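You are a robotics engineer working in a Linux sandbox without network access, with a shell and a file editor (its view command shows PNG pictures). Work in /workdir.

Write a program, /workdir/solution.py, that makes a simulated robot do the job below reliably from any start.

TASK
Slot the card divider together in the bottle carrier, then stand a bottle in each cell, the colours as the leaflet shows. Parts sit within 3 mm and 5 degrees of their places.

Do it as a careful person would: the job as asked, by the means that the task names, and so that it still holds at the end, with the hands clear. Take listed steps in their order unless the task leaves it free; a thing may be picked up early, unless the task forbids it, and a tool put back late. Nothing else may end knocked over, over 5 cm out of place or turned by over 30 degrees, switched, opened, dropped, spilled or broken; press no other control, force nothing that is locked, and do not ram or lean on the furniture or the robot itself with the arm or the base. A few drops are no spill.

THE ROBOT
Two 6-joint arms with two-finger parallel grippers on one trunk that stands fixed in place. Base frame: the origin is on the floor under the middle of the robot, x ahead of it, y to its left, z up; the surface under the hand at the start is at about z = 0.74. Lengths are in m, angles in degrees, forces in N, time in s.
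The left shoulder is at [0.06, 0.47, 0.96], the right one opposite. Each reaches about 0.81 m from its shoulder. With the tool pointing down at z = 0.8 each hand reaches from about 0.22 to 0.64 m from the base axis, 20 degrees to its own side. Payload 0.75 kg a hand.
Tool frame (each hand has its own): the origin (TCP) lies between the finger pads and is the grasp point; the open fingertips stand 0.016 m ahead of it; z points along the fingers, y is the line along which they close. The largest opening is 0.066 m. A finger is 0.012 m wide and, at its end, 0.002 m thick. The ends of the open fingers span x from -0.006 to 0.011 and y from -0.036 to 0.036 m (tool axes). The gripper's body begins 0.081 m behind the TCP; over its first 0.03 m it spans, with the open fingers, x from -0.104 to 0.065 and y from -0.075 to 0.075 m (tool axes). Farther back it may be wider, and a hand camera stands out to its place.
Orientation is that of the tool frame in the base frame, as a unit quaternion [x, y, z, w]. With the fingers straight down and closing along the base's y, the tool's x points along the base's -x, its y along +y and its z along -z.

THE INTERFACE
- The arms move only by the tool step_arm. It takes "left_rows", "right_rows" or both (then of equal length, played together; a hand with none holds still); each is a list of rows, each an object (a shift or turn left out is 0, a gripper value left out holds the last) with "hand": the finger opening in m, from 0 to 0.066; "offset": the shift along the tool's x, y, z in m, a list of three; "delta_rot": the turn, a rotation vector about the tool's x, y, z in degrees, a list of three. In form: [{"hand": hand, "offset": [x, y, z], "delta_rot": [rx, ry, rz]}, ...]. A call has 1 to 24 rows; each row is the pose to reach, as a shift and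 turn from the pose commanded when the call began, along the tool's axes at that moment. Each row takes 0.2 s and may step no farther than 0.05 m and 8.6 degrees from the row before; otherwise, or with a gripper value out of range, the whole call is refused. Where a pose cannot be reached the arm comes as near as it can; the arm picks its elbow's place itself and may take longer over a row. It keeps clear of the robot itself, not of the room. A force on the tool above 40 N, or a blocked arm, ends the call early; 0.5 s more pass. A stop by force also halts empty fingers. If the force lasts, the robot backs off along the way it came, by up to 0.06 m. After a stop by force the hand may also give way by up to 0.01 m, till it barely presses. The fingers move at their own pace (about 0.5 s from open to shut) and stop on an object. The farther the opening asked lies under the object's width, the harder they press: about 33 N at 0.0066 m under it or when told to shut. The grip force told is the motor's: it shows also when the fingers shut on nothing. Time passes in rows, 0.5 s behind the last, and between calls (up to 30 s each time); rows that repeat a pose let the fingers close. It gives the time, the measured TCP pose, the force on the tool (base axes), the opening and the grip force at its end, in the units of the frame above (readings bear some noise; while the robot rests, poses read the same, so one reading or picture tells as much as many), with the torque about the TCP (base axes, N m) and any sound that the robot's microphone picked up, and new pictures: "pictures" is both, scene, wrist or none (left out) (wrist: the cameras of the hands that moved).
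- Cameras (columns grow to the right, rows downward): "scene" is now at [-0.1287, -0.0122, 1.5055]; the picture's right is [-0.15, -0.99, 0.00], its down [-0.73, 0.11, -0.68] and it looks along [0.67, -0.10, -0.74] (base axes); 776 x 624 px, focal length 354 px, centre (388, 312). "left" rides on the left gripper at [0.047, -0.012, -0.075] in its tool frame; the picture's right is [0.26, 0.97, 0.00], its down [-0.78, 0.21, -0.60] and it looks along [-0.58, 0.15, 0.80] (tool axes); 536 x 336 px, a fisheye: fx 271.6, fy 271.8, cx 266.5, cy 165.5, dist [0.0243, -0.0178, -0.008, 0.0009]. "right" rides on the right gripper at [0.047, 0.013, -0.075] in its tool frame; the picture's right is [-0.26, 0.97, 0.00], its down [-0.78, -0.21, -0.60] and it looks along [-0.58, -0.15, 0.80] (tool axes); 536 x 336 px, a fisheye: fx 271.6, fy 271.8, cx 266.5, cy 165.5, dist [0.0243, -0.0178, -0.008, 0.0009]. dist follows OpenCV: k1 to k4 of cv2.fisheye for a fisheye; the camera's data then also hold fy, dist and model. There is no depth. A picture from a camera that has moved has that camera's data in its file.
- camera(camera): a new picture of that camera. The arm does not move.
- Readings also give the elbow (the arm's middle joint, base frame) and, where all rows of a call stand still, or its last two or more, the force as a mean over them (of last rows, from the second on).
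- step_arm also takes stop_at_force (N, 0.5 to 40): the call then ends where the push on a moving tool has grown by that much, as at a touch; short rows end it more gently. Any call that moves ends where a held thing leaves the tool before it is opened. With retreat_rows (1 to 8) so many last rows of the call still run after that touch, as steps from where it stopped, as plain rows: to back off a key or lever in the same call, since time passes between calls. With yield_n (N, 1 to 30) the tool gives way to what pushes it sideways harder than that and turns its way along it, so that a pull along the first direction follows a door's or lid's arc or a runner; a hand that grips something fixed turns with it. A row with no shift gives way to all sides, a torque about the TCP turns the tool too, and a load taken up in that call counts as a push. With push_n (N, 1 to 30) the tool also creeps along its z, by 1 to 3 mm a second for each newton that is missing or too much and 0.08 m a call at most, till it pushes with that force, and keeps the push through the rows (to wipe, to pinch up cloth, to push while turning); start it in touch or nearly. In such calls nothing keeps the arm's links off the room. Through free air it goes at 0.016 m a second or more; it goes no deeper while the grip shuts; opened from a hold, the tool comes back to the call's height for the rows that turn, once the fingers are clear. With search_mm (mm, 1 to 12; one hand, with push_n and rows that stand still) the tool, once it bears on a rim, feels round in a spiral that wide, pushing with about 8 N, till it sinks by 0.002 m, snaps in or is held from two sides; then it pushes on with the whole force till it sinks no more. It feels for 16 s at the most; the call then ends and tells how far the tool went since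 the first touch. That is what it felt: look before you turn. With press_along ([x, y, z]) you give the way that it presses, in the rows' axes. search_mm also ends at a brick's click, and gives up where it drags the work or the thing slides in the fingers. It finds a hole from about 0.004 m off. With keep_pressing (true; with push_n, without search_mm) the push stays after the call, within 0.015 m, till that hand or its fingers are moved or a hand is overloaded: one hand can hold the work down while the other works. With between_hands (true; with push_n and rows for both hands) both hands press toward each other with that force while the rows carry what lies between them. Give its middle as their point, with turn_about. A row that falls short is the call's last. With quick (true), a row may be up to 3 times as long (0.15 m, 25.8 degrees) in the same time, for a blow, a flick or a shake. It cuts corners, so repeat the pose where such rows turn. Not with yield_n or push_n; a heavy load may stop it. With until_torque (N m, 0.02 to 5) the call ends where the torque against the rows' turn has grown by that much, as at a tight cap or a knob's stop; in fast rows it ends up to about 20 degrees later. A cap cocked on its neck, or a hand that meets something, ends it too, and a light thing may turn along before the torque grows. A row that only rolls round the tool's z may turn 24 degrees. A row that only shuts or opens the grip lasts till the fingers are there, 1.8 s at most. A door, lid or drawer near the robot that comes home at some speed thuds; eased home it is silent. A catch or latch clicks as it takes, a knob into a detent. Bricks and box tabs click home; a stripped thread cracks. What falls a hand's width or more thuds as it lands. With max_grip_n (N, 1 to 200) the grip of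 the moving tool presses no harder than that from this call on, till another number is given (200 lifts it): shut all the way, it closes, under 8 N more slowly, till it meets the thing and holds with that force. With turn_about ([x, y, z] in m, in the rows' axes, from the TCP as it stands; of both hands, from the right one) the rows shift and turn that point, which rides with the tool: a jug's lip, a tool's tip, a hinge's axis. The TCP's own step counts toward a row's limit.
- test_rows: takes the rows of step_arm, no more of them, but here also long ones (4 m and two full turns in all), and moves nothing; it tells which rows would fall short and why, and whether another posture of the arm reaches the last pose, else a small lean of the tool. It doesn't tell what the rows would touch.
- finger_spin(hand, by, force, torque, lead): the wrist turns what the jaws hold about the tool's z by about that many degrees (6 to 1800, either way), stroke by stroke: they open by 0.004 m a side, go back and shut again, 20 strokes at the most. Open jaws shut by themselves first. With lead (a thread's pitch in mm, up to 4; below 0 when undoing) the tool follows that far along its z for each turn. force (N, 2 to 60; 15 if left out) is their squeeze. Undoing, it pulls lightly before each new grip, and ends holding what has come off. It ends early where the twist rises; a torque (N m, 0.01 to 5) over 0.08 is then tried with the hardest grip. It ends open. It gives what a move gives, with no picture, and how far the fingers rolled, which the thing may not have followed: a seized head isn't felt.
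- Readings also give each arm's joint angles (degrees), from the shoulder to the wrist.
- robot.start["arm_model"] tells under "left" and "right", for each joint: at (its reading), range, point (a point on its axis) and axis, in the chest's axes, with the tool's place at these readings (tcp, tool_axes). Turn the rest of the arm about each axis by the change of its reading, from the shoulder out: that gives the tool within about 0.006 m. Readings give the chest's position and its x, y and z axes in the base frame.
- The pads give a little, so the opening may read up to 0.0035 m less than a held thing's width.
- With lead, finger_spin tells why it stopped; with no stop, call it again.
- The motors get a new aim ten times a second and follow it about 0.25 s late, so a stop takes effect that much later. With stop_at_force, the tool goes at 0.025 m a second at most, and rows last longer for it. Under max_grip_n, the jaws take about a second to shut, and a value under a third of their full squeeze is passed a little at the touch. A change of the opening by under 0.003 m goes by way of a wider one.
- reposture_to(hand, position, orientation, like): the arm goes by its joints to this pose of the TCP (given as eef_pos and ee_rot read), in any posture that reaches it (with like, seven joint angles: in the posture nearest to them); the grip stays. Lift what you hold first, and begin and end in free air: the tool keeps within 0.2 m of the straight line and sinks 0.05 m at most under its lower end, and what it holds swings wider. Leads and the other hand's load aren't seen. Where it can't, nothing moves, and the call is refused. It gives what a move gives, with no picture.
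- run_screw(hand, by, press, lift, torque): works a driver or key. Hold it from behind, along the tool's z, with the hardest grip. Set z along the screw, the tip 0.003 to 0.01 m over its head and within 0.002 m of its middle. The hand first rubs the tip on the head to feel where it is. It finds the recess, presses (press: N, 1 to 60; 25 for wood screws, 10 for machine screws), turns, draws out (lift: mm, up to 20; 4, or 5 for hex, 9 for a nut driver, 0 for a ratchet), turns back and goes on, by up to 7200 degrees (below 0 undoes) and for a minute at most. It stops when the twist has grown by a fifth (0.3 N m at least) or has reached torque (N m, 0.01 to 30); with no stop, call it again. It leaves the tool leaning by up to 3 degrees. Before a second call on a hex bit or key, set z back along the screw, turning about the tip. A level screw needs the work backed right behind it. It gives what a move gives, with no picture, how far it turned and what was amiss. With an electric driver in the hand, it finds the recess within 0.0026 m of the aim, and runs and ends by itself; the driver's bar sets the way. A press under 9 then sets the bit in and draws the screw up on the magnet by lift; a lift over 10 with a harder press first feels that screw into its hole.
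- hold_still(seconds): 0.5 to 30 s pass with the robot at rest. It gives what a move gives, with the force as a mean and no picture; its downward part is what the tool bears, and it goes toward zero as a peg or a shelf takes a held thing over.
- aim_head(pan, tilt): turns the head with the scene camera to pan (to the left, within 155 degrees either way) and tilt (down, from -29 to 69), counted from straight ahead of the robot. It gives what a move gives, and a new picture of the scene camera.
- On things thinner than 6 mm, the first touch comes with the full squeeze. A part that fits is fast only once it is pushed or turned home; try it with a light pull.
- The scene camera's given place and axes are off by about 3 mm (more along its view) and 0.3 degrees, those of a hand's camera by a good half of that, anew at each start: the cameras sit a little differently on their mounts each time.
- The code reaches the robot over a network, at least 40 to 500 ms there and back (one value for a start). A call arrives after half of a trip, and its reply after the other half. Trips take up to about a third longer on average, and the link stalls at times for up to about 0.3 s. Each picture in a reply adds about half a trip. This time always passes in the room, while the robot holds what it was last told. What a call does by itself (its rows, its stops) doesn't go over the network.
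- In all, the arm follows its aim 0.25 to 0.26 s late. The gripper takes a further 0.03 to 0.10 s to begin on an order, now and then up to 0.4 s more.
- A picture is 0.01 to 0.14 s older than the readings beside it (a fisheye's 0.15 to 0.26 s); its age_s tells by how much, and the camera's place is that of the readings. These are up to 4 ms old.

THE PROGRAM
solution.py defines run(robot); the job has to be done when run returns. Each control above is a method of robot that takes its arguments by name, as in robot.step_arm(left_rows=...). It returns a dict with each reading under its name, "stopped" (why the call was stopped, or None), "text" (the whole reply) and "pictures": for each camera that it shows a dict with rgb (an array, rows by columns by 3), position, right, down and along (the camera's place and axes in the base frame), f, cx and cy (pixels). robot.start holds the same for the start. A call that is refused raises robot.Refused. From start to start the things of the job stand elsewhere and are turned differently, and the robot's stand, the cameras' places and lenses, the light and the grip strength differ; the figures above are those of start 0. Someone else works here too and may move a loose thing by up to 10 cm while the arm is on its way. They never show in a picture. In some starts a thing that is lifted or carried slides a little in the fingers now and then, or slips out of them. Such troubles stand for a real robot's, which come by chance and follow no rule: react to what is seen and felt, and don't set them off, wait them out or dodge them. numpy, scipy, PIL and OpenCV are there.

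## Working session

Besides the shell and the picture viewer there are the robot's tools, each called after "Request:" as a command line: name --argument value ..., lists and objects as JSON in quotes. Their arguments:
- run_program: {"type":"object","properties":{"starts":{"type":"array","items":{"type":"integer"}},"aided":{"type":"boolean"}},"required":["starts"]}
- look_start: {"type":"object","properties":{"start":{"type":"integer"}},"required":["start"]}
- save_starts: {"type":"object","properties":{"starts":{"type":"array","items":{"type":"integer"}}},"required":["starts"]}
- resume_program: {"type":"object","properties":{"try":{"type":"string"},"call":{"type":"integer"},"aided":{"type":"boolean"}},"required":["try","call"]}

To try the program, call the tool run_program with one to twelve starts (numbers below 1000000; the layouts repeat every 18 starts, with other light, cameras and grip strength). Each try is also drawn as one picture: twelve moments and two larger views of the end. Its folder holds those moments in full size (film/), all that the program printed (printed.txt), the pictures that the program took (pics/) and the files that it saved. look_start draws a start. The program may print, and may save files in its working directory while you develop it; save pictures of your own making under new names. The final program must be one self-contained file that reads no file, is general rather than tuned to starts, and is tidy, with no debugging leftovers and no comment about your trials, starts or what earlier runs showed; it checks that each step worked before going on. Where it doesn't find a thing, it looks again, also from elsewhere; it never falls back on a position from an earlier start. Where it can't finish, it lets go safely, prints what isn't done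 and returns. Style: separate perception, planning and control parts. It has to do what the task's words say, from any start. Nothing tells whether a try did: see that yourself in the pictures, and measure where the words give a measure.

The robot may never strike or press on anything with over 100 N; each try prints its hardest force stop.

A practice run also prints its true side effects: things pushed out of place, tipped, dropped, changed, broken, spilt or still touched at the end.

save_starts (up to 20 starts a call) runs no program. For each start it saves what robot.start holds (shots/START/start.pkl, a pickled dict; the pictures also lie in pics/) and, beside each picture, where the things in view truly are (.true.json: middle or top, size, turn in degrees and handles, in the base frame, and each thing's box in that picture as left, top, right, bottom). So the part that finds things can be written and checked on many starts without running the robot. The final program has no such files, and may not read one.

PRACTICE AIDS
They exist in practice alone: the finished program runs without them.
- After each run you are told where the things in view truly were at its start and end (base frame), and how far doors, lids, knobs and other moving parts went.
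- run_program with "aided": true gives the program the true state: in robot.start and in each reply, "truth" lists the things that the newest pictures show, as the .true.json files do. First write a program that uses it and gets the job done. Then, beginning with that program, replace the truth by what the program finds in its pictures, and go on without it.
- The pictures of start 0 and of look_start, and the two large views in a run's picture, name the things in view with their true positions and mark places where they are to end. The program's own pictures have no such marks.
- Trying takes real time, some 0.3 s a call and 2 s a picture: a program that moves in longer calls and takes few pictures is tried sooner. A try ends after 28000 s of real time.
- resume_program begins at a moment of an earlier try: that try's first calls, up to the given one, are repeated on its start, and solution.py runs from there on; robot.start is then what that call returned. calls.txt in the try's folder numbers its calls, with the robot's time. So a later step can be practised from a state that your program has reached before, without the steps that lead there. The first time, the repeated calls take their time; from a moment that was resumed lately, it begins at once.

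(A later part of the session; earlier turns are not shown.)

Request:
run_program --starts '[200,201,202,203,204,205,206,207,208,209,210,211]'

```text
start 200: the program ran to its end; ended at 945 s after 547 calls; force stops 0; side effects: none; picture: runs/022_start200/film.png
truly, at the start (base frame, m): long divider strip middle [0.64, 0.23, 0.781], turned -90.0 degrees; short divider strip middle [0.5, 0.15, 0.781], turned 0.0 degrees; short divider strip middle [0.5, 0.22, 0.781], turned 0.0 degrees; short divider strip middle [0.5, 0.29, 0.781], turned 0.0 degrees; miniature bottle middle [0.307, -0.08, 0.809], turned -123.0 degrees; miniature bottle middle [0.31, -0.488, 0.809], turned 117.0 degrees; miniature bottle middle [0.445, -0.258, 0.809], turned 84.0 degrees; miniature bottle middle [0.255, -0.311, 0.809], turned 91.0 degrees; miniature bottle middle [0.383, -0.018, 0.809], turned 80.0 degrees; miniature bottle middle [0.566, -0.45, 0.809], turned 98.0 degrees; miniature bottle middle [0.521, -0.55, 0.809], turned 82.0 degrees; miniature bottle middle [0.655, 0.011, 0.809], turned 137.0 degrees; bottle carrier middle [0.515, -0.05, 0.769], turned -90.0 degrees
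truly, at the end (base frame, m): long divider strip middle [0.517, -0.052, 0.787], turned -90.0 degrees; short divider strip middle [0.517, -0.051, 0.787], turned -180.0 degrees; short divider strip middle [0.517, -0.101, 0.787], turned 180.0 degrees; short divider strip middle [0.517, -0.001, 0.787], turned 0.0 degrees; miniature bottle middle [0.492, 0.022, 0.815], turned -111.0 degrees; miniature bottle middle [0.541, -0.125, 0.815], turned 137.0 degrees; miniature bottle middle [0.492, -0.026, 0.815], turned 138.0 degrees; miniature bottle middle [0.544, -0.076, 0.815], turned 60.0 degrees; miniature bottle middle [0.543, -0.026, 0.815], turned 40.0 degrees; miniature bottle middle [0.491, -0.075, 0.815], turned 79.0 degrees; miniature bottle middle [0.492, -0.127, 0.815], turned 151.0 degrees; miniature bottle middle [0.542, 0.023, 0.815], turned 107.0 degrees
Done: the divider and all bottles are in place.

start 201: the program ran to its end; ended at 872 s after 496 calls; force stops 0; side effects: none; picture: runs/022_start201/film.png
truly, at the start (base frame, m): long divider strip middle [0.59, 0.28, 0.781], turned -90.0 degrees; short divider strip middle [0.45, 0.2, 0.781], turned 0.0 degrees; short divider strip middle [0.45, 0.27, 0.781], turned 0.0 degrees; short divider strip middle [0.45, 0.34, 0.781], turned 0.0 degrees; miniature bottle middle [0.281, 0.02, 0.809], turned 177.0 degrees; miniature bottle middle [0.455, -0.331, 0.809], turned -168.0 degrees; miniature bottle middle [0.49, -0.503, 0.809], turned 80.0 degrees; miniature bottle middle [0.56, -0.439, 0.809], turned -155.0 degrees; miniature bottle middle [0.283, -0.373, 0.809], turned 108.0 degrees; miniature bottle middle [0.546, -0.342, 0.809], turned 28.0 degrees; miniature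 bottle middle [0.582, -0.206, 0.809], turned -82.0 degrees; miniature bottle middle [0.359, -0.199, 0.809], turned -75.0 degrees; bottle carrier middle [0.465, 0.0, 0.769], turned -90.0 degrees
truly, at the end (base frame, m): long divider strip middle [0.466, -0.002, 0.787], turned -90.0 degrees; short divider strip middle [0.466, -0.002, 0.787], turned 0.0 degrees; short divider strip middle [0.466, -0.052, 0.787], turned 0.0 degrees; short divider strip middle [0.466, 0.048, 0.787], turned -180.0 degrees; miniature bottle middle [0.439, 0.073, 0.815], turned -143.0 degrees; miniature bottle middle [0.491, -0.076, 0.815], turned -165.0 degrees; miniature bottle middle [0.491, -0.028, 0.815], turned 100.0 degrees; miniature bottle middle [0.442, 0.023, 0.815], turned -85.0 degrees; miniature bottle middle [0.442, -0.028, 0.815], turned 168.0 degrees; miniature bottle middle [0.492, 0.023, 0.815], turned 37.0 degrees; miniature bottle middle [0.442, -0.079, 0.815], turned -62.0 degrees; miniature bottle middle [0.491, 0.073, 0.815], turned -85.0 degrees
Done: the divider and all bottles are in place.

start 202: the program ran to its end; ended at 1123 s after 600 calls; force stops 0; side effects: none; picture: runs/022_start202/film.png
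truly, at the start (base frame, m): long divider strip middle [0.59, 0.28, 0.781], turned -90.0 degrees; short divider strip middle [0.45, 0.2, 0.781], turned 0.0 degrees; short divider strip middle [0.45, 0.27, 0.781], turned 0.0 degrees; short divider strip middle [0.45, 0.34, 0.781], turned 0.0 degrees; miniature bottle middle [0.299, -0.018, 0.809], turned -102.0 degrees; miniature bottle middle [0.313, -0.328, 0.809], turned 128.0 degrees; miniature bottle middle [0.435, -0.36, 0.809], turned 16.0 degrees; miniature bottle middle [0.426, -0.251, 0.809], turned 110.0 degrees; miniature bottle middle [0.212, -0.419, 0.809], turned -114.0 degrees; miniature bottle middle [0.512, -0.224, 0.809], turned 56.0 degrees; miniature bottle middle [0.591, -0.222, 0.809], turned 41.0 degrees; miniature bottle middle [0.601, -0.087, 0.809], turned -92.0 degrees; bottle carrier middle [0.465, 0.0, 0.769], turned -90.0 degrees
truly, at the end (base frame, m): long divider strip middle [0.467, -0.001, 0.787], turned -90.0 degrees; short divider strip middle [0.467, -0.001, 0.787], turned 0.0 degrees; short divider strip middle [0.467, -0.051, 0.787], turned 0.0 degrees; short divider strip middle [0.466, 0.049, 0.787], turned 0.0 degrees; miniature bottle middle [0.44, 0.075, 0.815], turned -141.0 degrees; miniature bottle middle [0.491, -0.075, 0.815], turned 117.0 degrees; miniature bottle middle [0.492, -0.027, 0.815], turned 6.0 degrees; miniature bottle middle [0.442, 0.025, 0.815], turned 171.0 degrees; miniature bottle middle [0.441, -0.027, 0.815], turned -28.0 degrees; miniature bottle middle [0.492, 0.024, 0.815], turned 45.0 degrees; miniature bottle middle [0.442, -0.077, 0.815], turned 54.0 degrees; miniature bottle middle [0.493, 0.074, 0.815], turned -23.0 degrees
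Trouble: the right arm stopped: stopped in row 10 (right hand): the held thing left the tool; the commanded pose is now the measured one.
Done: the divider and all bottles are in place.

start 203: the program ran to its end; ended at 1149 s after 597 calls; force stops 0; side effects: none; picture: runs/022_start203/film.png
truly, at the start (base frame, m): long divider strip middle [0.69, 0.33, 0.781], turned -90.0 degrees; short divider strip middle [0.55, 0.25, 0.781], turned 0.0 degrees; short divider strip middle [0.55, 0.32, 0.781], turned 0.0 degrees; short divider strip middle [0.55, 0.39, 0.781], turned 0.0 degrees; miniature bottle middle [0.42, -0.082, 0.809], turned 140.0 degrees; miniature bottle middle [0.716, -0.059, 0.809], turned -24.0 degrees; miniature bottle middle [0.618, -0.307, 0.809], turned 81.0 degrees; miniature bottle middle [0.471, -0.24, 0.809], turned -164.0 degrees; miniature bottle middle [0.526, -0.149, 0.809], turned -125.0 degrees; miniature bottle middle [0.392, -0.191, 0.809], turned 89.0 degrees; miniature bottle middle [0.481, -0.422, 0.809], turned 13.0 degrees; miniature bottle middle [0.794, -0.309, 0.809], turned -161.0 degrees; bottle carrier middle [0.565, 0.05, 0.769], turned -90.0 degrees
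truly, at the end (base frame, m): long divider strip middle [0.566, 0.05, 0.787], turned -90.0 degrees; short divider strip middle [0.566, 0.051, 0.787], turned 0.0 degrees; short divider strip middle [0.566, 0.001, 0.787], turned 0.0 degrees; short divider strip middle [0.566, 0.1, 0.787], turned 0.0 degrees; miniature bottle middle [0.59, -0.024, 0.815], turned 180.0 degrees; miniature bottle middle [0.541, 0.125, 0.815], turned 95.0 degrees; miniature bottle middle [0.59, 0.026, 0.815], turned 71.0 degrees; miniature bottle middle [0.541, 0.076, 0.815], turned -155.0 degrees; miniature bottle middle [0.59, 0.075, 0.815], turned -116.0 degrees; miniature bottle middle [0.541, 0.026, 0.815], turned 149.0 degrees; miniature bottle middle [0.591, 0.124, 0.815], turned 133.0 degrees; miniature bottle middle [0.541, -0.025, 0.815], turned -151.0 degrees
Done: the divider and all bottles are in place.

start 204: the program ran to its end; ended at 1361 s after 692 calls; force stops 0; side effects: none; picture: runs/022_start204/film.png
truly, at the start (base frame, m): long divider strip middle [0.69, 0.28, 0.781], turned -90.0 degrees; short divider strip middle [0.55, 0.2, 0.781], turned 0.0 degrees; short divider strip middle [0.55, 0.27, 0.781], turned 0.0 degrees; short divider strip middle [0.55, 0.34, 0.781], turned 0.0 degrees; miniature bottle middle [0.556, -0.206, 0.809], turned -174.0 degrees; miniature bottle middle [0.616, -0.328, 0.809], turned -87.0 degrees; miniature bottle middle [0.671, -0.222, 0.809], turned -26.0 degrees; miniature bottle middle [0.436, -0.442, 0.809], turned 102.0 degrees; miniature bottle middle [0.511, -0.284, 0.809], turned 70.0 degrees; miniature bottle middle [0.615, -0.418, 0.809], turned 66.0 degrees; miniature bottle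 middle [0.4, -0.188, 0.809], turned 161.0 degrees; miniature bottle middle [0.485, 0.152, 0.809], turned -35.0 degrees; bottle carrier middle [0.565, 0.0, 0.769], turned -90.0 degrees
truly, at the end (base frame, m): long divider strip middle [0.564, 0.001, 0.787], turned -90.0 degrees; short divider strip middle [0.564, 0.051, 0.787], turned 0.0 degrees; short divider strip middle [0.564, 0.001, 0.787], turned 0.0 degrees; short divider strip middle [0.564, -0.049, 0.787], turned 179.0 degrees; miniature bottle middle [0.539, 0.075, 0.815], turned -55.0 degrees; miniature bottle middle [0.589, -0.072, 0.815], turned -99.0 degrees; miniature bottle middle [0.539, 0.027, 0.815], turned 14.0 degrees; miniature bottle middle [0.589, -0.024, 0.815], turned 91.0 degrees; miniature bottle middle [0.589, 0.026, 0.815], turned 36.0 degrees; miniature bottle middle [0.539, -0.022, 0.815], turned 75.0 degrees; miniature bottle middle [0.538, -0.072, 0.815], turned 121.0 degrees; miniature bottle middle [0.589, 0.076, 0.815], turned -22.0 degrees
Trouble: the left arm stopped: stopped in row 9 (left hand): the held thing left the tool; the commanded pose is now the measured one.
Trouble: the right arm stopped: stopped in row 9 (right hand): the held thing left the tool; the commanded pose is now the measured one.
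Done: the divider and all bottles are in place.

start 205: the program ran to its end; ended at 1028 s after 419 calls; force stops 0; side effects: none; picture: runs/022_start205/film.png
truly, at the start (base frame, m): long divider strip middle [0.64, 0.23, 0.781], turned -90.0 degrees; short divider strip middle [0.5, 0.15, 0.781], turned 0.0 degrees; short divider strip middle [0.5, 0.22, 0.781], turned 0.0 degrees; short divider strip middle [0.5, 0.29, 0.781], turned 0.0 degrees; miniature bottle middle [0.249, -0.348, 0.809], turned -130.0 degrees; miniature bottle middle [0.572, -0.562, 0.809], turned 137.0 degrees; miniature bottle middle [0.324, -0.54, 0.809], turned 123.0 degrees; miniature bottle middle [0.626, -0.171, 0.809], turned -13.0 degrees; miniature bottle middle [0.391, -0.132, 0.809], turned -117.0 degrees; miniature bottle middle [0.595, -0.369, 0.809], turned -168.0 degrees; miniature bottle middle [0.448, -0.258, 0.809], turned 130.0 degrees; miniature bottle middle [0.305, -0.227, 0.809], turned -77.0 degrees; bottle carrier middle [0.515, -0.05, 0.769], turned -90.0 degrees
truly, at the end (base frame, m): long divider strip middle [0.516, -0.046, 0.787], turned -90.0 degrees; short divider strip middle [0.516, -0.047, 0.787], turned -180.0 degrees; short divider strip middle [0.436, 0.17, 0.741], turned 62.0 degrees; short divider strip middle [0.515, -0.097, 0.787], turned -180.0 degrees; miniature bottle middle [0.249, -0.348, 0.809], turned -130.0 degrees; miniature bottle middle [0.572, -0.562, 0.809], turned 137.0 degrees; miniature bottle middle [0.324, -0.54, 0.809], turned 123.0 degrees; miniature bottle middle [0.626, -0.171, 0.809], turned -13.0 degrees; miniature bottle middle [0.391, -0.132, 0.809], turned -117.0 degrees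; miniature bottle middle [0.595, -0.369, 0.809], turned -168.0 degrees; miniature bottle middle [0.448, -0.258, 0.809], turned 130.0 degrees; miniature bottle middle [0.305, -0.227, 0.809], turned -77.0 degrees
Trouble: the left arm stopped: stopped in row 22 (left hand): the held thing left the tool; the commanded pose is now the measured one.
Trouble: no way to fill the left slot.
Trouble: no way to fill the left slot.
Trouble: no way to fill the left slot.
Trouble: no way to fill the left slot.
Trouble: no way to fill the left slot.
Trouble: no way to fill the left slot.
Trouble: no way to fill the left slot.
Not done: nothing sits in the left slot, back cell 2, back cell 3, back cell 1, back cell 4, front cell 2, front cell 3, front cell 1, front cell 4.

start 206: the program ran to its end; ended at 985 s after 557 calls; force stops 0; side effects: none; picture: runs/022_start206/film.png
truly, at the start (base frame, m): long divider strip middle [0.59, 0.18, 0.781], turned -90.0 degrees; short divider strip middle [0.45, 0.1, 0.781], turned 0.0 degrees; short divider strip middle [0.45, 0.17, 0.781], turned 0.0 degrees; short divider strip middle [0.45, 0.24, 0.781], turned 0.0 degrees; miniature bottle middle [0.285, -0.098, 0.809], turned 90.0 degrees; miniature bottle middle [0.357, -0.344, 0.809], turned -5.0 degrees; miniature bottle middle [0.553, -0.518, 0.809], turned 11.0 degrees; miniature bottle middle [0.587, -0.322, 0.809], turned -165.0 degrees; miniature bottle middle [0.591, -0.238, 0.809], turned 85.0 degrees; miniature bottle middle [0.462, -0.426, 0.809], turned -119.0 degrees; miniature bottle middle [0.713, -0.407, 0.809], turned -46.0 degrees; miniature bottle middle [0.354, 0.022, 0.809], turned 102.0 degrees; bottle carrier middle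 [0.465, -0.1, 0.769], turned -90.0 degrees
truly, at the end (base frame, m): long divider strip middle [0.467, -0.1, 0.787], turned -90.0 degrees; short divider strip middle [0.466, -0.05, 0.787], turned 0.0 degrees; short divider strip middle [0.466, -0.1, 0.787], turned -180.0 degrees; short divider strip middle [0.466, -0.15, 0.787], turned -180.0 degrees; miniature bottle middle [0.492, -0.176, 0.815], turned 59.0 degrees; miniature bottle middle [0.442, -0.024, 0.815], turned 26.0 degrees; miniature bottle middle [0.49, -0.124, 0.815], turned 51.0 degrees; miniature bottle middle [0.441, -0.075, 0.815], turned -135.0 degrees; miniature bottle middle [0.49, -0.076, 0.815], turned 106.0 degrees; miniature bottle middle [0.442, -0.125, 0.815], turned -38.0 degrees; miniature bottle middle [0.441, -0.176, 0.815], turned -6.0 degrees; miniature bottle middle [0.492, -0.024, 0.815], turned 92.0 degrees
Done: the divider and all bottles are in place.

start 207: the program ran to its end; ended at 934 s after 543 calls; force stops 0; side effects: none; picture: runs/022_start207/film.png
truly, at the start (base frame, m): long divider strip middle [0.59, 0.38, 0.781], turned -90.0 degrees; short divider strip middle [0.45, 0.3, 0.781], turned 0.0 degrees; short divider strip middle [0.45, 0.37, 0.781], turned 0.0 degrees; short divider strip middle [0.45, 0.44, 0.781], turned 0.0 degrees; miniature bottle middle [0.243, -0.149, 0.809], turned 91.0 degrees; miniature bottle middle [0.332, 0.09, 0.809], turned -131.0 degrees; miniature bottle middle [0.711, -0.323, 0.809], turned -35.0 degrees; miniature bottle middle [0.59, -0.088, 0.809], turned -14.0 degrees; miniature bottle middle [0.543, -0.153, 0.809], turned 178.0 degrees; miniature bottle middle [0.498, -0.399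, 0.809], turned -157.0 degrees; miniature bottle middle [0.234, -0.062, 0.809], turned 81.0 degrees; miniature bottle middle [0.682, -0.142, 0.809], turned -118.0 degrees; bottle carrier middle [0.465, 0.1, 0.769], turned -90.0 degrees
truly, at the end (base frame, m): long divider strip middle [0.467, 0.097, 0.787], turned -90.0 degrees; short divider strip middle [0.467, 0.098, 0.787], turned 0.0 degrees; short divider strip middle [0.467, 0.048, 0.787], turned 180.0 degrees; short divider strip middle [0.467, 0.147, 0.787], turned -180.0 degrees; miniature bottle middle [0.44, 0.172, 0.815], turned 122.0 degrees; miniature bottle middle [0.492, 0.024, 0.815], turned -158.0 degrees; miniature bottle middle [0.493, 0.073, 0.815], turned 15.0 degrees; miniature bottle middle [0.442, 0.123, 0.815], turned 26.0 degrees; miniature bottle middle [0.492, 0.125, 0.815], turned -123.0 degrees; miniature bottle middle [0.443, 0.073, 0.815], turned -83.0 degrees; miniature bottle middle [0.492, 0.173, 0.815], turned 111.0 degrees; miniature bottle middle [0.442, 0.023, 0.815], turned -107.0 degrees
Done: the divider and all bottles are in place.

start 208: the program ran to its end; ended at 891 s after 531 calls; force stops 0; side effects: none; picture: runs/022_start208/film.png
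truly, at the start (base frame, m): long divider strip middle [0.64, 0.23, 0.781], turned -90.0 degrees; short divider strip middle [0.5, 0.15, 0.781], turned 0.0 degrees; short divider strip middle [0.5, 0.22, 0.781], turned 0.0 degrees; short divider strip middle [0.5, 0.29, 0.781], turned 0.0 degrees; miniature bottle middle [0.549, -0.342, 0.809], turned -122.0 degrees; miniature bottle middle [0.638, -0.557, 0.809], turned 147.0 degrees; miniature bottle middle [0.397, -0.512, 0.809], turned -106.0 degrees; miniature bottle middle [0.642, -0.232, 0.809], turned 165.0 degrees; miniature bottle middle [0.686, -0.109, 0.809], turned 98.0 degrees; miniature bottle middle [0.508, -0.427, 0.809], turned 166.0 degrees; miniature bottle middle [0.382, -0.351, 0.809], turned -114.0 degrees; miniature bottle middle [0.426, -0.208, 0.809], turned 79.0 degrees; bottle carrier middle [0.515, -0.05, 0.769], turned -90.0 degrees
truly, at the end (base frame, m): long divider strip middle [0.514, -0.046, 0.787], turned -92.0 degrees; short divider strip middle [0.514, -0.046, 0.787], turned -2.0 degrees; short divider strip middle [0.512, -0.096, 0.787], turned 178.0 degrees; short divider strip middle [0.516, 0.004, 0.787], turned -3.0 degrees; miniature bottle middle [0.491, 0.031, 0.815], turned -75.0 degrees; miniature bottle middle [0.535, -0.123, 0.815], turned -165.0 degrees; miniature bottle middle [0.538, -0.072, 0.815], turned -88.0 degrees; miniature bottle middle [0.491, -0.021, 0.815], turned -177.0 degrees; miniature bottle middle [0.539, -0.022, 0.815], turned 126.0 degrees; miniature bottle middle [0.488, -0.07, 0.815], turned -116.0 degrees; miniature bottle middle [0.487, -0.121, 0.815], turned -66.0 degrees; miniature bottle middle [0.543, 0.028, 0.815], turned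 128.0 degrees
Trouble: the short strip is blocked on its way into the middle slot.
Done: the divider and all bottles are in place.

start 209: the program ran to its end; ended at 1011 s after 536 calls; force stops 0; side effects: none; picture: runs/022_start209/film.png
truly, at the start (base frame, m): long divider strip middle [0.59, 0.23, 0.781], turned -90.0 degrees; short divider strip middle [0.45, 0.15, 0.781], turned 0.0 degrees; short divider strip middle [0.45, 0.22, 0.781], turned 0.0 degrees; short divider strip middle [0.45, 0.29, 0.781], turned 0.0 degrees; miniature bottle middle [0.625, -0.108, 0.809], turned 23.0 degrees; miniature bottle middle [0.538, -0.373, 0.809], turned 23.0 degrees; miniature bottle middle [0.292, -0.325, 0.809], turned 51.0 degrees; miniature bottle middle [0.402, -0.296, 0.809], turned -82.0 degrees; miniature bottle middle [0.628, -0.335, 0.809], turned -32.0 degrees; miniature bottle middle [0.476, -0.507, 0.809], turned 175.0 degrees; miniature bottle middle [0.294, -0.13, 0.809], turned -30.0 degrees; miniature bottle middle [0.28, -0.023, 0.809], turned -99.0 degrees; bottle carrier middle [0.465, -0.05, 0.769], turned -90.0 degrees
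truly, at the end (base frame, m): long divider strip middle [0.465, -0.05, 0.787], turned -90.0 degrees; short divider strip middle [0.466, -0.05, 0.787], turned 0.0 degrees; short divider strip middle [0.466, -0.1, 0.787], turned -180.0 degrees; short divider strip middle [0.465, 0.0, 0.787], turned -180.0 degrees; miniature bottle middle [0.439, 0.025, 0.815], turned 64.0 degrees; miniature bottle middle [0.49, -0.125, 0.815], turned 14.0 degrees; miniature bottle middle [0.492, -0.076, 0.815], turned 41.0 degrees; miniature bottle middle [0.441, -0.024, 0.815], turned -43.0 degrees; miniature bottle middle [0.49, -0.025, 0.815], turned 18.0 degrees; miniature bottle middle [0.441, -0.077, 0.815], turned -116.0 degrees; miniature bottle middle [0.491, 0.024, 0.815], turned 9.0 degrees; miniature bottle middle [0.441, -0.126, 0.815], turned -139.0 degrees
Done: the divider and all bottles are in place.

start 210: the program ran to its end; ended at 902 s after 550 calls; force stops 0; side effects: none; picture: runs/022_start210/film.png
truly, at the start (base frame, m): long divider strip middle [0.59, 0.18, 0.781], turned -90.0 degrees; short divider strip middle [0.45, 0.1, 0.781], turned 0.0 degrees; short divider strip middle [0.45, 0.17, 0.781], turned 0.0 degrees; short divider strip middle [0.45, 0.24, 0.781], turned 0.0 degrees; miniature bottle middle [0.318, -0.138, 0.809], turned 109.0 degrees; miniature bottle middle [0.469, -0.487, 0.809], turned 38.0 degrees; miniature bottle middle [0.332, -0.494, 0.809], turned -61.0 degrees; miniature bottle middle [0.421, -0.262, 0.809], turned 146.0 degrees; miniature bottle middle [0.453, -0.374, 0.809], turned -11.0 degrees; miniature bottle middle [0.596, -0.232, 0.809], turned -65.0 degrees; miniature bottle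 middle [0.601, -0.402, 0.809], turned -141.0 degrees; miniature bottle middle [0.607, -0.038, 0.809], turned -108.0 degrees; bottle carrier middle [0.465, -0.1, 0.769], turned -90.0 degrees
truly, at the end (base frame, m): long divider strip middle [0.468, -0.1, 0.787], turned -89.0 degrees; short divider strip middle [0.467, -0.101, 0.787], turned -179.0 degrees; short divider strip middle [0.469, -0.151, 0.787], turned -179.0 degrees; short divider strip middle [0.467, -0.051, 0.787], turned 1.0 degrees; miniature bottle middle [0.443, -0.025, 0.815], turned 119.0 degrees; miniature bottle middle [0.493, -0.175, 0.815], turned 70.0 degrees; miniature bottle middle [0.493, -0.124, 0.815], turned -29.0 degrees; miniature bottle middle [0.444, -0.075, 0.815], turned 177.0 degrees; miniature bottle middle [0.443, -0.127, 0.815], turned 39.0 degrees; miniature bottle middle [0.493, -0.074, 0.815], turned -42.0 degrees; miniature bottle middle [0.444, -0.176, 0.815], turned -122.0 degrees; miniature bottle middle [0.492, -0.024, 0.815], turned -78.0 degrees
Done: the divider and all bottles are in place.

start 211: the program ran to its end; ended at 1002 s after 521 calls; force stops 0; side effects: none; picture: runs/022_start211/film.png
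truly, at the start (base frame, m): long divider strip middle [0.64, 0.38, 0.781], turned -90.0 degrees; short divider strip middle [0.5, 0.3, 0.781], turned 0.0 degrees; short divider strip middle [0.5, 0.37, 0.781], turned 0.0 degrees; short divider strip middle [0.5, 0.44, 0.781], turned 0.0 degrees; miniature bottle middle [0.415, 0.101, 0.809], turned 143.0 degrees; miniature bottle middle [0.753, -0.213, 0.809], turned 56.0 degrees; miniature bottle middle [0.467, -0.29, 0.809], turned 3.0 degrees; miniature bottle middle [0.613, -0.043, 0.809], turned 114.0 degrees; miniature bottle middle [0.534, -0.143, 0.809], turned 64.0 degrees; miniature bottle middle [0.464, -0.377, 0.809], turned 108.0 degrees; miniature bottle middle [0.7, -0.385, 0.809], turned 142.0 degrees; miniature bottle middle [0.292, -0.185, 0.809], turned 18.0 degrees; bottle carrier middle [0.515, 0.1, 0.769], turned -90.0 degrees
truly, at the end (base frame, m): long divider strip middle [0.516, 0.099, 0.787], turned -90.0 degrees; short divider strip middle [0.516, 0.099, 0.787], turned 0.0 degrees; short divider strip middle [0.516, 0.049, 0.787], turned 0.0 degrees; short divider strip middle [0.516, 0.149, 0.787], turned -180.0 degrees; miniature bottle middle [0.492, 0.174, 0.815], turned 164.0 degrees; miniature bottle middle [0.541, 0.025, 0.815], turned 96.0 degrees; miniature bottle middle [0.541, 0.073, 0.815], turned 83.0 degrees; miniature bottle middle [0.49, 0.125, 0.815], turned 118.0 degrees; miniature bottle middle [0.54, 0.124, 0.815], turned 95.0 degrees; miniature bottle middle [0.491, 0.074, 0.815], turned -161.0 degrees; miniature bottle middle [0.492, 0.024, 0.815], turned -167.0 degrees; miniature bottle middle [0.542, 0.174, 0.815], turned 28.0 degrees
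Done: the divider and all bottles are in place.
```

View /workdir/runs/022_start205/film.png

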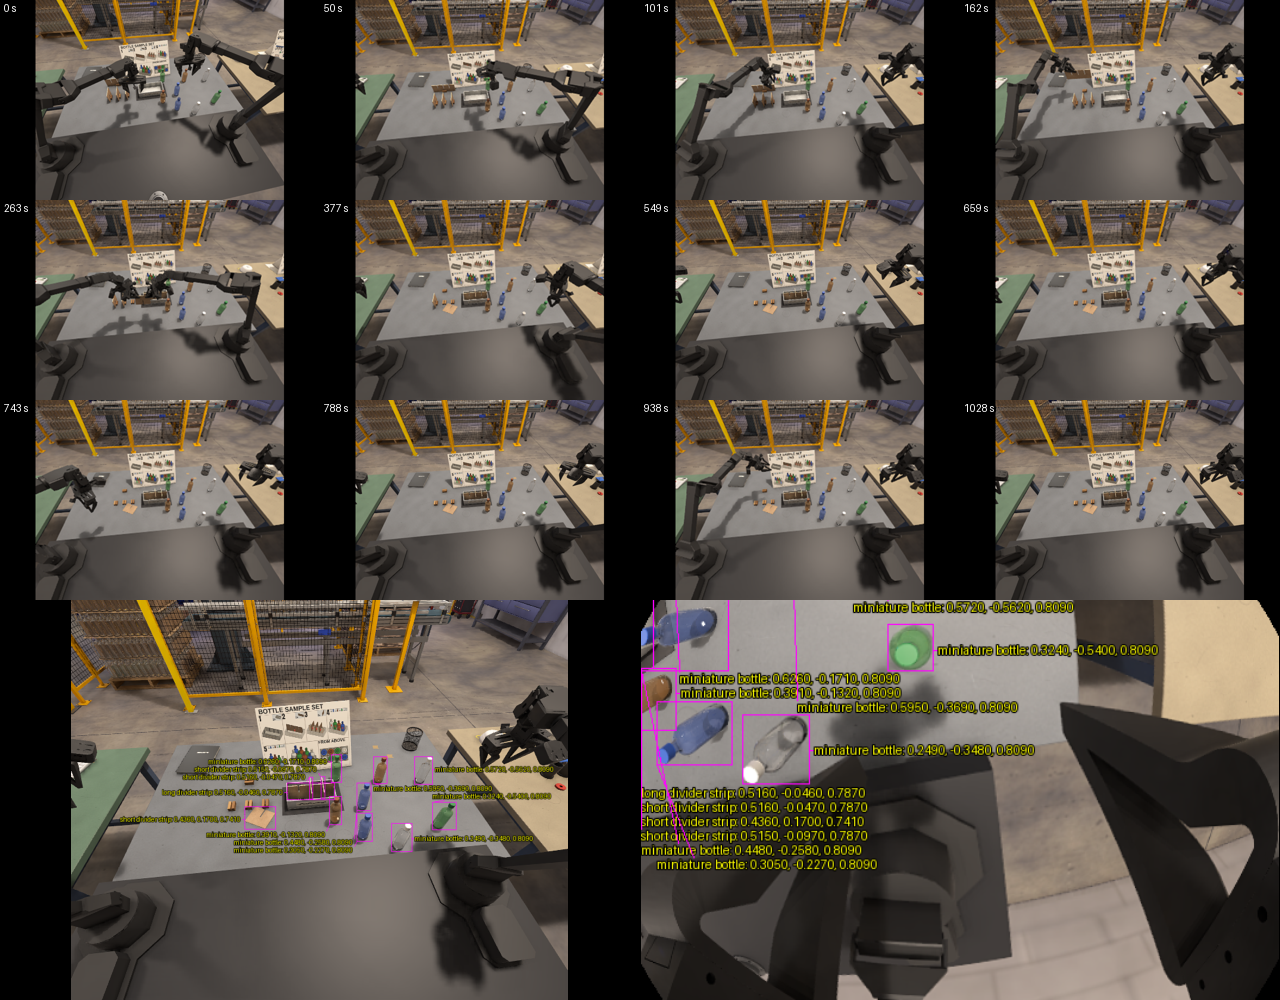

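```bash
cd /workdir && cat src/e_plan.py
```

```text
# ======================================================================================================================
# Planning: clearance, routes and viewpoints
# ======================================================================================================================

WIDE_OPEN = 0.066
LONGEST_SPAN = 0.601
# The robot's own platform and the feet of its arms.
FURNITURE = [(pose([-0.13, 0, 0.785]), np.array([0.3, 0.7, 0.045]), 0),
             *((pose([0.06, y, 0.83]), np.full(3, 0.06), 0.06) for y in (-0.47, 0.47))]


def joined(balls):
    """One set of balls out of several, each for one posture or many."""
    return (np.concatenate([centres.reshape(-1, 3) for centres, _ in balls]),
            np.concatenate([np.broadcast_to(radii, centres.shape[:-1]).ravel() for centres, radii in balls]))


class Room:
    """What an arm has to keep clear of: the table (or a higher level), things and the other arm's balls."""

    def __init__(self, things, balls=None, level=TABLE):
        self.solids = FURNITURE + [solid for thing in things for solid in thing.solids()]
        self.balls, self.level = balls, level

    def clearance(self, centres, radii):
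        """The least gap of each set of balls, counted up to 5 cm."""
        points = centres.reshape(-1, 3)
        gaps = points[:, 2] - self.level
        for T, half, rounding in self.solids:
            near = (np.abs(points - T[:3, 3]) < np.abs(T[:3, :3]) @ half + 0.095).all(1)
            beyond = np.maximum(np.abs((points[near] - T[:3, 3]) @ T[:3, :3]) - half + [rounding, rounding, 0], 0)
            beside = np.maximum(np.hypot(beyond[:, 0], beyond[:, 1]) - rounding, 0)
            gaps[near] = np.minimum(gaps[near], np.hypot(beside, beyond[:, 2]))
        if self.balls is not None:
            distances, nearest = KDTree(self.balls[0]).query(points, 4)
            gaps = np.minimum(gaps, (distances - self.balls[1][nearest]).min(1))
        return np.minimum((gaps.reshape(centres.shape[:-1]) - radii).min(-1), 0.05)


def workable(chain, q):
    """Whether postures lie inside the joints' ranges, with neither elbow nor wrist straight or folded up."""
    margin = np.array([4, 1, 4, 4, 8, 4]) * DEG
    inside = ((q > chain.low + margin) & (q < chain.high - margin)).all(-1)
    wrist_bend = q[..., 4] + min(chain.errors[4], 0)
    return inside & (q[..., 2] > 20 * DEG) & (q[..., 2] < 155 * DEG) & (wrist_bend > 9 * DEG)


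def level_path(chain, stops):
    """A path through four stops on which the tool only turns as it must between the first and the last."""
    q = np.concatenate([np.linspace(a, b, 10) for a, b in zip(stops, stops[1:])])
    T, swing = chain.true_pose(q), rot(Z, q[:, 0])
    ends = Rotation.from_matrix((np.swapaxes(swing, 1, 2) @ T[:, :3, :3])[[0, -1]])
    R = swing @ Slerp([0, 1], ends)(np.clip((np.arange(30) - 10) / 9, 0, 1)).as_matrix()
    return chain.solve(pose(T[:, :3, 3] + (R - T[:, :3, :3])[:, :, 2] * chain.HAND, R))


def paced(chain, stops):
    """The path through the stops in rows of even length, shorter ones at both ends."""
    q = np.r_[[stops[0]], chain.divide(stops, 0.02, 5 * DEG)]
    T = chain.read_pose(q)
    D = inverse(T[:-1]) @ T[1:]
    length = np.r_[0, np.cumsum(np.max([np.linalg.norm(D[:, :3, 3], axis=1) / 0.028,
                                        Rotation.from_matrix(D[:, :3, :3]).magnitude() / (7 * DEG),
                                        np.abs(np.diff(q, axis=0)).max(1) / (10 * DEG)], axis=0) + 1e-9)]
    marks = np.cumsum(np.r_[0.35, 0.7, np.ones(max(int(length[-1]) - 1, 0)), 0.7, 0.35])
    marks *= length[-1] / marks[-1]
    return np.transpose([np.interp(marks, length, column) for column in q.T])


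def plan_route(chain, start, goal, tool_balls, room, upright=False, margin=0.015):
    """Rows from one posture to another, drawing the hand up and in on the way as far as needed; or None."""
    ends = room.clearance(*arm_balls(chain, np.array([start, goal]), tool_balls))
    for share, high in itertools.product((0, 0.15, 0.3, 0.5, 0.75, 1), ([5, 70], [-25, 110])):
        lifted = [q + share * np.r_[0, np.array(high) * DEG - q[1:3], 0, 0, 0] for q in (start, goal)]
        stops = np.array([start, *lifted, goal])
        if upright:
            stops = level_path(chain, stops)
            if not (np.abs(np.diff(stops, axis=0)) < 1).all() or (np.abs(stops[:, 3:]) > chain.high[3:] - DEG).any():
                continue
        path = paced(chain, stops)
        rows = np.arange(len(path))
        needed = np.minimum(np.minimum(ends[0] + 0.004 * rows, ends[1] + 0.004 * rows[::-1]) - 2 * MM, margin)
        if (room.clearance(*arm_balls(chain, path, tool_balls)) >= needed).all():
            return path
    return None


def parked(chain, q):
    """A posture beside the work, out of the scene camera's way."""
    return np.r_[np.array([20 * np.sign(chain.shoulder[1]), -20, 108, 0, 88]) * DEG, np.clip(q[5], -2.7, 2.7)]


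FROM_ABOVE = [(tilt, np.pi) for tilt in (25 * DEG, 37 * DEG, 50 * DEG, 62 * DEG)]
FROM_ASIDE = [(tilt, 0.0) for tilt in (-10 * DEG, 3 * DEG, 15 * DEG, 27 * DEG)]
ASKEW = [(tilt, roll) for tilt in (15 * DEG, 35 * DEG) for roll in (-np.pi / 2, np.pi / 2)]


def viewpoints(calibration, aim, distances, attitudes, room, margin):
    """Free postures in which the hand's camera looks at the aim, and the camera's poses in them."""
    chain, mount = calibration.chain, calibration.lens.mount
    azimuth, tilt, roll, distance = np.transpose(
        [(a, *b, c) for a in np.arange(24) * 15 * DEG for b in attitudes for c in distances])
    R = tool_rotation(azimuth, tilt, roll) @ mount[:3, :3]
    cameras = pose(aim - distance[:, None] * R[:, :, 2], R)
    q = chain.solve(cameras @ inverse(mount))
    free = workable(chain, q) & (q[:, 2] > 35 * DEG)
    free[free] = room.clearance(*arm_balls(chain, q[free], hand_balls(WIDE_OPEN))) >= margin
    return q[free], cameras[free]


def share_in_sight(lens, cameras, points, things=(), balls=None):
    """For each pose of a hand's camera the share of the points that it would show."""
    shown = [lens.shows(lens.project(carry(inverse(T), points)), WIDE_OPEN) & ~hidden(T[:3, 3], points, things, balls)
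             for T in cameras]
    return np.mean(shown, axis=1) if shown else np.zeros(0)


def travel(start, goals):
    return np.abs(goals - start).max(-1)


def rim_points(carrier):
    corners = carry(carrier.pose, patches(carrier)[0][0])
    return np.linspace(corners, np.roll(corners, 1, 0), 6, endpoint=False).reshape(-1, 3) + Z * MM


def plan_calibration_view(calibration, start, carrier, room):
    """The posture whose picture of the carrier tells most about the arm's errors; or None."""
    first = not calibration.sightings
    q, cameras = viewpoints(calibration, carrier.top, (0.3, 0.35) if first else (0.24, 0.3, 0.36),
                            FROM_ABOVE + FROM_ASIDE + ASKEW, room, 0.05 if first else 0.025)
    merit = 8 * share_in_sight(calibration.lens, cameras, rim_points(carrier)) - 0.7 * travel(start, q)
    if not first:
        merit += [np.linalg.slogdet(calibration.play(joints, []).spread)[1] for joints in q]
    merit -= 8 * (travel(start, q) < 10 * DEG)
    return q[merit.argmax()] if len(q) else None


def plan_overview(calibration, start, aim, carrier, room):
    """A posture for a picture of the table round the aim, if possible with the carrier in it; or None."""
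    q, cameras = viewpoints(calibration, aim, (0.3, 0.35), FROM_ABOVE + FROM_ASIDE[:1], room, 0.025)
    around = aim + np.r_[ring(0.08, 0)[::4], ring(0.17, 0)[::2]]
    merit = (2 * share_in_sight(calibration.lens, cameras, around) - 0.12 * travel(start, q)
             + share_in_sight(calibration.lens, cameras, rim_points(carrier)))
    return q[merit.argmax()] if len(q) else None


def plan_watch(calibration, start, thing, carrier, others, worker):
    """A posture from which the free hand sees a held thing over the carrier along the thing's y; or None."""
    x, _, z = SIZE[thing.kind] * [0.5, 0.5, 0.7]
    outline = carry(thing.pose, [[a * x, 0, b * z] for a in (-1, 1) for b in (0, 0.15, 0.3, 0.6, 1)] +
                    [[a * x, 0, 0] for a in (-0.5, 0, 0.5)])
    q, cameras = viewpoints(calibration, (2 * thing.pose[:3, 3] + carrier.top) / 3, (0.23, 0.28, 0.34), FROM_ASIDE,
                            Room(others, joined([worker])), 0.03)
    merit = np.abs(cameras[:, :3, 2] @ thing.pose[:3, 1]) - 0.15 * travel(start, q)
    merit -= 3 * np.linalg.norm(cameras[:, :3, 3] - thing.pose[:3, 3], axis=1)
    if thing.kind == "bottle":
        # Glass shows best against the plain table, that is, from higher up.
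        merit += 4 * np.minimum(unit(cameras[:, :3, 3] - thing.top)[:, 2], 0.3)
    best = np.argsort(-merit)[:70]
    in_the_way = (worker[0][len(worker[0]) // 2], worker[1])
    merit = merit[best] + sum(
        weight * share_in_sight(calibration.lens, cameras[best], points, things, in_the_way)
        for weight, points, things in ((2.5, outline, others), (1.5, rim_points(carrier), [*others, thing])))
    return q[best[merit.argmax()]] if len(q) else None


# ======================================================================================================================
# Planning: which hand takes a thing how, and by way of where
# ======================================================================================================================

RISES = np.array([0, 0.03, 0.06, 0.095, 0.125, 0.162])
TILTS = np.array([12, 20, 28, 35, 42, 48, 54, 59, 63, 67, 72]) * DEG
FINGERTIP = 0.016 * Z
# How far the fingers open round a thing: outside the carrier, in it, and where it lies.
OPENING_OUTSIDE = {"long": 0.022, "short": 0.022, "bottle": 0.036}
OPENING_INSIDE = {"long": 0.016, "short": 0.016, "bottle": 0.029}
OPENING_FALLEN = {"long": 0.048, "short": 0.054, "bottle": 0.054}
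OVER_CARD = 7 * MM


@dataclass(eq=False)
class Station:
    """How an arm stands at a thing: the thing's pose, the tool's in the thing's frame, the joints at each rise."""
    chain: Chain
    pose: np.ndarray
    grasp: np.ndarray
    joints: np.ndarray
    opening: float = 0.0
    cost: float = 0.0

    def swept(self, opening):
        return arm_balls(self.chain, self.joints, hand_balls(opening))


@dataclass
class Leg:
    """One hand's share in moving a thing."""
    start: Station
    end: Station
    cost: float


def raised(chain, T, rise):
    """Tool poses moved up, and toward the shoulder as far as reach demands; and that distance."""
    T = shifted(T, np.multiply.outer(rise, Z))
    wrist = chain.wrist_offset(T)
    allowed = np.sqrt(np.maximum(LONGEST_SPAN ** 2 - wrist[..., 2] ** 2, 0))
    pull = np.maximum(np.linalg.norm(wrist[..., :2], axis=-1) - allowed, 0)
    return shifted(T, -pull[..., None] * unit(wrist * [1, 1, 0])), pull


def grasps_for(kind):
    """Tool poses in the thing's frame, and their costs. For the sake of reach, a cap may be held nearer to the
    fingertips, and the long strip near its end or just pinched there."""
    def fan(point, tilts, cost, setback=0.0):
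        return pose(point, tool_rotation(0.0, tilts)) @ pose(-setback * Z), cost + ((tilts / DEG - 35) / 20) ** 2

    if kind == "bottle":
        fans = [fan([0, 0, 0.128], TILTS, 0), fan([0, 0, 0.128], TILTS[3:], 1.5, 0.008)]
    elif kind == "short":
        fans = [fan([-0.029, 0, 0.072], TILTS, 0)]
    else:
        fans = [fan([-0.025, 0, 0.072], TILTS, 0), fan([-0.075, 0, 0.072], TILTS[3:], 4),
                fan([-0.07, 0, 0.075], TILTS[:5], 4, FINGERTIP[2])]
    return tuple(map(np.concatenate, zip(*fans)))


def grasps_for_fallen(kind):
    """As grasps_for: round a bottle's body; or over the edge of a strip's tab, a fingertip before the slot."""
    leans, rolls = np.mgrid[-48:49:12, 0:181:180].reshape(2, -1) * DEG
    if kind == "bottle":
        holds = [([0, 0, height], 0.0, setback, 150 * setback + 30 * abs(height - 0.055))
                 for height in (0.025, 0.055, 0.075) for setback in (3 * MM, 10 * MM)]
    else:
        edge = STRIP_HEIGHT / 2 + np.sign(SLOTS[kind][0, 2] - STRIP_HEIGHT / 2) * (STRIP_HEIGHT / 2 + 3 * MM)
        beside = MM + OPENING_FALLEN[kind] / 2
        holds = [([side * (x + beside), -OVER_CARD, edge], np.pi / 2, FINGERTIP[2], 1 - x / PITCH)
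                 for x in SLOTS[kind][:, 0] if x >= 0 for side in (-1, 1)]
        leans = leans * 0.8
    return (np.concatenate([pose(point, tool_rotation(azimuth, np.pi / 2 + leans, rolls)) @ pose(-setback * Z)
                            for point, azimuth, setback, _ in holds]),
            np.concatenate([cost + (leans / DEG / 20) ** 2 for *_, cost in holds]))


def bite(kind, grasps):
    """How far the fingertips reach below the thing's top."""
    return SIZE[kind][2] - grasps[..., 2, 3] - grasps[..., 2, :3] @ FINGERTIP


def ways_round(kind, T):
    """The poses in which the thing looks the same."""
    turns = 36 if kind == "bottle" else 2
    return T @ pose(rotation=rot(Z, np.arange(turns) * 2 * np.pi / turns))


def ways_to_take(thing):
    """As ways_round; a strip may also be taken by fingers that lean across it. These aim a little beyond the strip,
    since it pushes them back and would bind in its stand if it leaned with them."""
    poses = ways_round(thing.kind, thing.pose)
    if thing.kind == "bottle":
        return poses
    leans = np.r_[0, mirrored(np.arange(3, 19, 1.5)[:, None], 0).ravel()] * DEG
    hinge = Z * (STRIP_HEIGHT + 5 * MM)
    return (poses[:, None] @ pose(hinge, rot(X, leans)) @ pose(-hinge)).reshape(-1, 4, 4)


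def find_stations(chain, kind, poses, choices, room, opening, straight, rises=RISES):
    """The best station for each grasp and each way that the wrist is rolled. The hand must be able to go straight
    up by `straight`, and the thing has to be clear of the room above that."""
    grasps, grasp_costs = choices
    T, pull = raised(chain, (poses[:, None] @ grasps)[:, :, None], rises)
    q = chain.solve(T)
    across = np.linalg.norm(poses[:, :3, 2] - poses[0, :3, 2], axis=1)
    wrench = np.outer(across, bite(kind, grasps))
    able = workable(chain, q).all(-1) & ~pull[..., rises <= straight].any(-1) & (wrench < 2.3 * MM)
    way, grasp = np.nonzero(able & (np.abs(np.diff(q, axis=-2)) < 1).all((-1, -2)))
    q, pull = q[way, grasp], pull[way, grasp]
    gap = room.clearance(*arm_balls(chain, q, hand_balls(opening))).min(-1)
    for index in np.unique(grasp):
        load = arm_balls(chain, q[grasp == index][:, rises > straight], load_balls(kind, inverse(grasps[index])))
        drawn_in = pull[grasp == index][:, rises > straight] > 0
        gap[grasp == index] = np.minimum(gap[grasp == index],
                                         np.where(drawn_in, room.clearance(*load), 1).min(-1, initial=1))
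    cost = (grasp_costs[grasp] + across[way] / DEG + 8 * wrench[way, grasp] / MM + np.exp((0.008 - gap) / 0.004)
            + np.exp((36 * DEG - q[:, rises <= straight, 2].min(-1)) / (8 * DEG)) + 10 * pull[:, -1]
            + np.exp((20 * DEG - q[..., 4].min(-1)) / (8 * DEG)) + np.exp((q[:, 0, 1] - 66 * DEG) / (2 * DEG))
            + np.exp((np.abs(q[..., 5]).max(-1) - 168 * DEG) / (5 * DEG)) + 0.2 * np.abs(np.pi - np.abs(q[:, 0, 5])))
    return {(grasp[k], q[k, 0, 5] > 0): Station(chain, poses[way[k]], grasps[grasp[k]], q[k], opening, cost[k])
            for k in np.argsort(-cost) if gap[k] > 3 * MM}


def all_legs(starts, ends):
    """The pairs of stations with one grasp, the cheapest first."""
    return sorted((Leg(a, b, a.cost + b.cost + 0.2 * travel(a.joints[-1], b.joints[-1]))
                   for (grasp, _), a in starts.items() for (other_grasp, _), b in ends.items() if grasp == other_grasp),
                  key=lambda leg: leg.cost)


def best_leg(kind, starts, ends):
    """The cheapest leg or None; a bottle is not swung round to the wrist's other roll."""
    return next((leg for leg in all_legs(starts, ends)
                 if kind != "bottle" or leg.start.joints[0, 5] * leg.end.joints[0, 5] > 0), None)


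def total(legs):
    return sum(leg.cost + 2.5 for leg in legs) if legs and all(legs) else np.inf


def plan_move(chains, thing, goal, others, spots=(), held=None):
    """One or two legs that bring the thing to the goal, or None. Between two legs a strip goes from hand to hand and
    a bottle stands on one of the spots. `held` is the station of a hand that has the thing already."""
    if thing.fallen:
        return plan_rescue(chains, thing, others, held)
    kind, room, choices = thing.kind, Room(others), grasps_for(thing.kind)
    if held:
        choices = np.r_[choices[0], [held.grasp]], np.r_[choices[1], 0]

    def stations(poses):
        inside = overlaps(Thing(kind, poses[0]), [other for other in others if other.kind == "carrier"])
        opening, straight = (OPENING_INSIDE[kind], RISES[3]) if inside else (OPENING_OUTSIDE[kind], RISES[1])
        return {chain: {key: station for key, station
                        in find_stations(chain, kind, poses, choices, room, opening, straight).items()
                        if not inside or kind == "bottle" or bite(kind, station.grasp) > 0.012} for chain in chains}

    def legs(starts, ends):
        return [best_leg(kind, starts[chain], ends[chain]) for chain in starts]

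    starts = ({held.chain: {(len(choices[0]) - 1, held.joints[0, 5] > 0): held}} if held
              else stations(ways_to_take(thing)))
    if not any(starts.values()):
        return None
    ends = stations(ways_round(kind, goal))
    plans = [[leg] for leg in legs(starts, ends)]
    if min(map(total, plans)) > 6 and any(ends.values()):
        if kind == "bottle":
            vias = [stations(ways_round(kind, spot)) for spot in spots]
        else:
            vias = [{chain: meeting(chain, kind, choices, room, x, y) for chain in chains}
                    for x in (0.34, 0.42) for y in (-0.05, 0.05)]
        plans += [[first, second] for via in vias for first in legs(starts, via) for second in legs(via, ends)
                  if first and second and (kind == "bottle" or first.end.chain is not second.start.chain)]
    best = min(plans, key=total)
    return best if total(best) < np.inf else None


def meeting(chain, kind, choices, room, x, y):
    """Stations at a strip that is held up across the table, each hand keeping to its own end."""
    T = on_table(x, y, -np.sign(chain.shoulder[1]) * np.pi / 2, RISES[-1] + 0.01)
    stations = find_stations(chain, kind, T[None], choices, room, OPENING_OUTSIDE[kind], 1.0, RISES[:3])
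    return {key: station for key, station in stations.items() if carry(station.grasp, -0.1 * Z)[0] < -0.078}


def plan_rescue(chains, thing, others, held=None):
    """The legs by which one hand picks up a fallen part and holds it upright for the other to take; or None."""
    kind, room, opening, plans = thing.kind, Room(others), OPENING_FALLEN[thing.kind], []
    choices = (held.grasp[None], np.zeros(1)) if held else grasps_for_fallen(kind)
    for giver, taker in itertools.permutations(chains, 2):
        if held:
            starts = {(0, True): held} if held.chain is giver else {}
        else:
            starts = find_stations(giver, kind, ways_round(kind, thing.pose), choices, room, opening, RISES[1])
        # The giving hand points toward the other arm's side, so that the arms do not cross.
        yaws = -np.sign(giver.shoulder[1]) * np.arange(30, 91, 15) * DEG - heading(choices[0][0, :3, 2])
        for x, height in itertools.product((0.36, 0.46), (0.2, 0.3)) if starts else ():
            ends = find_stations(giver, kind, on_table(x, 0, yaws, height), choices, room, opening, 1.0, RISES[:3])
            for leg in all_legs(starts, ends)[:4]:
                beside = Room(others, arm_balls(giver, leg.end.joints[0], hand_balls(opening)))
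                takings = find_stations(taker, kind, ways_round(kind, leg.end.pose), grasps_for(kind), beside,
                                        OPENING_OUTSIDE[kind], 1.0, RISES[:3])
                plans += [[leg, Leg(taking, taking, taking.cost)] for taking in takings.values()]
    return min(plans, key=total, default=None)


def free_spots(things):
    """Places on the table with room round a bottle, those that both arms reach best first."""
    spots = np.mgrid[0.27:0.66:0.03, -0.54:0.4:0.03, TABLE:TABLE + 1].reshape(3, -1).T
    column = spots[:, None] + np.outer([0, 0.06, 0.12], Z)
    spots = spots[Room(things, level=0).clearance(column, np.array([0.01, 0.035, 0.035])) > 0.03]
    return [pose(spot) for spot in spots[np.argsort(np.hypot(spots[:, 0] - 0.06, np.abs(spots[:, 1]) + 0.47))]]


def spread_out(spots, count):
    return [thing.pose for thing in apart([Thing("bottle", spot) for spot in spots], 0.07)[:count]]


def plan_filling(chains, table, place, relays, without=()):
    """The loose part for a place, and its legs. Of like parts, one farther left goes to a place farther left."""
    parts = sorted((part for part in table.loose if place.takes(part)), key=lambda part: part.pose[1, 3])
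    if place.kind == "bottle" and any(other.colour == place.colour and other.offset[0, 3] > place.offset[0, 3]
                                      for other in table.open_places):
        parts.reverse()
    options = []
    for rank, part in enumerate(parts):
        legs = plan_move(chains, part, table.in_carrier(place.offset), table.things(part, *without), relays)
        options.append((total(legs) + 4 * rank, part, legs))
        if options[-1][0] < 4 * rank + 8:
            break
    return min(options, key=lambda option: option[0], default=(0, None, None))[1:]


def plan_aside(chains, table, thing, spots, held=None):
    """The legs that put a thing down well away from the carrier and the strips, or None. What a hand holds already
    may have to go nearer to them."""
    busy, others = [table.carrier, *table.stands], table.things(thing)
    spots = [spot for spot in spots
             if flat_distance(spot, thing.pose) > 0.05 and has_room(replace(thing, pose=spot), others, 0)]
    for least, most in [(0.26, np.inf), (0.2, 0.26), (0.0, 0.2)][:3 if held else 1]:
        zone = [spot for spot in spots if least < min(flat_distance(spot, other.pose) for other in busy) <= most]
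        legs = min((plan_move(chains, thing, spot, others, held=held) for spot in spread_out(zone, 5)),
                   key=total, default=None)
        if legs:
            return legs
    return None


def walled_in_later(chains, table):
    """The loose bottles that will be much harder to get at once the carrier is full."""
    def cost(bottle, others):
        found = [find_stations(chain, "bottle", ways_to_take(bottle), grasps_for("bottle"), Room(others),
                               OPENING_OUTSIDE["bottle"], RISES[1]) for chain in chains]
        return min((station.cost for stations in found for station in stations.values()), default=np.inf)

    bottles = table.standing_bottles
    full = table.things(*bottles) + [Thing("bottle", table.in_carrier(cell.offset)) for cell in table.cells]
    return [bottle for bottle in bottles if cost(bottle, full) > cost(bottle, table.things(bottle)) + 5]


def plan_step(chains, table, spots, load=None, held=None):
    """The thing to move next, its place (None for a bottle that is only put aside) and its legs; or None.
    What a hand holds comes first, then a fallen bottle, what stands amiss in the carrier or would get walled in."""
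    place, relays = table.open_places[0], spread_out(spots, 6)
    for part in [load] if load else table.loose:
        legs = part.fallen and part.kind == "bottle" and plan_rescue(chains, part, table.things(part), held)
        if legs:
            return part, None, legs
    urgent = [load] if load else [part for part in table.loose if overlaps(part, [table.carrier])]
    for first in urgent or (walled_in_later(chains, table) if place.kind == "bottle" else []):
        legs = place.takes(first) and plan_move(chains, first, table.in_carrier(place.offset), table.things(first),
                                                relays, held)
        if legs:
            return first, place, legs
        legs = first.kind == "bottle" and plan_aside(chains, table, first, spots, held)
        if legs:
            return first, None, legs
    if urgent:
        return None
    part, legs = plan_filling(chains, table, place, relays)
    if total(legs) > 8:
        bottles = table.standing_bottles
        free_part, free_legs = plan_filling(chains, table, place, relays, bottles)
        if total(free_legs) < total(legs) - 5:
            swept = joined([station.swept(station.opening) for leg in free_legs for station in (leg.start, leg.end)])
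            gaps = {bottle: Room([bottle], level=0).clearance(*swept) for bottle in bottles if bottle is not free_part}
            for bottle in sorted((bottle for bottle in gaps if gaps[bottle] < 0.01), key=gaps.get):
                aside = plan_aside(chains, table, bottle, spots)
                if aside:
                    return bottle, None, aside
    return (part, place, legs) if legs else None
```

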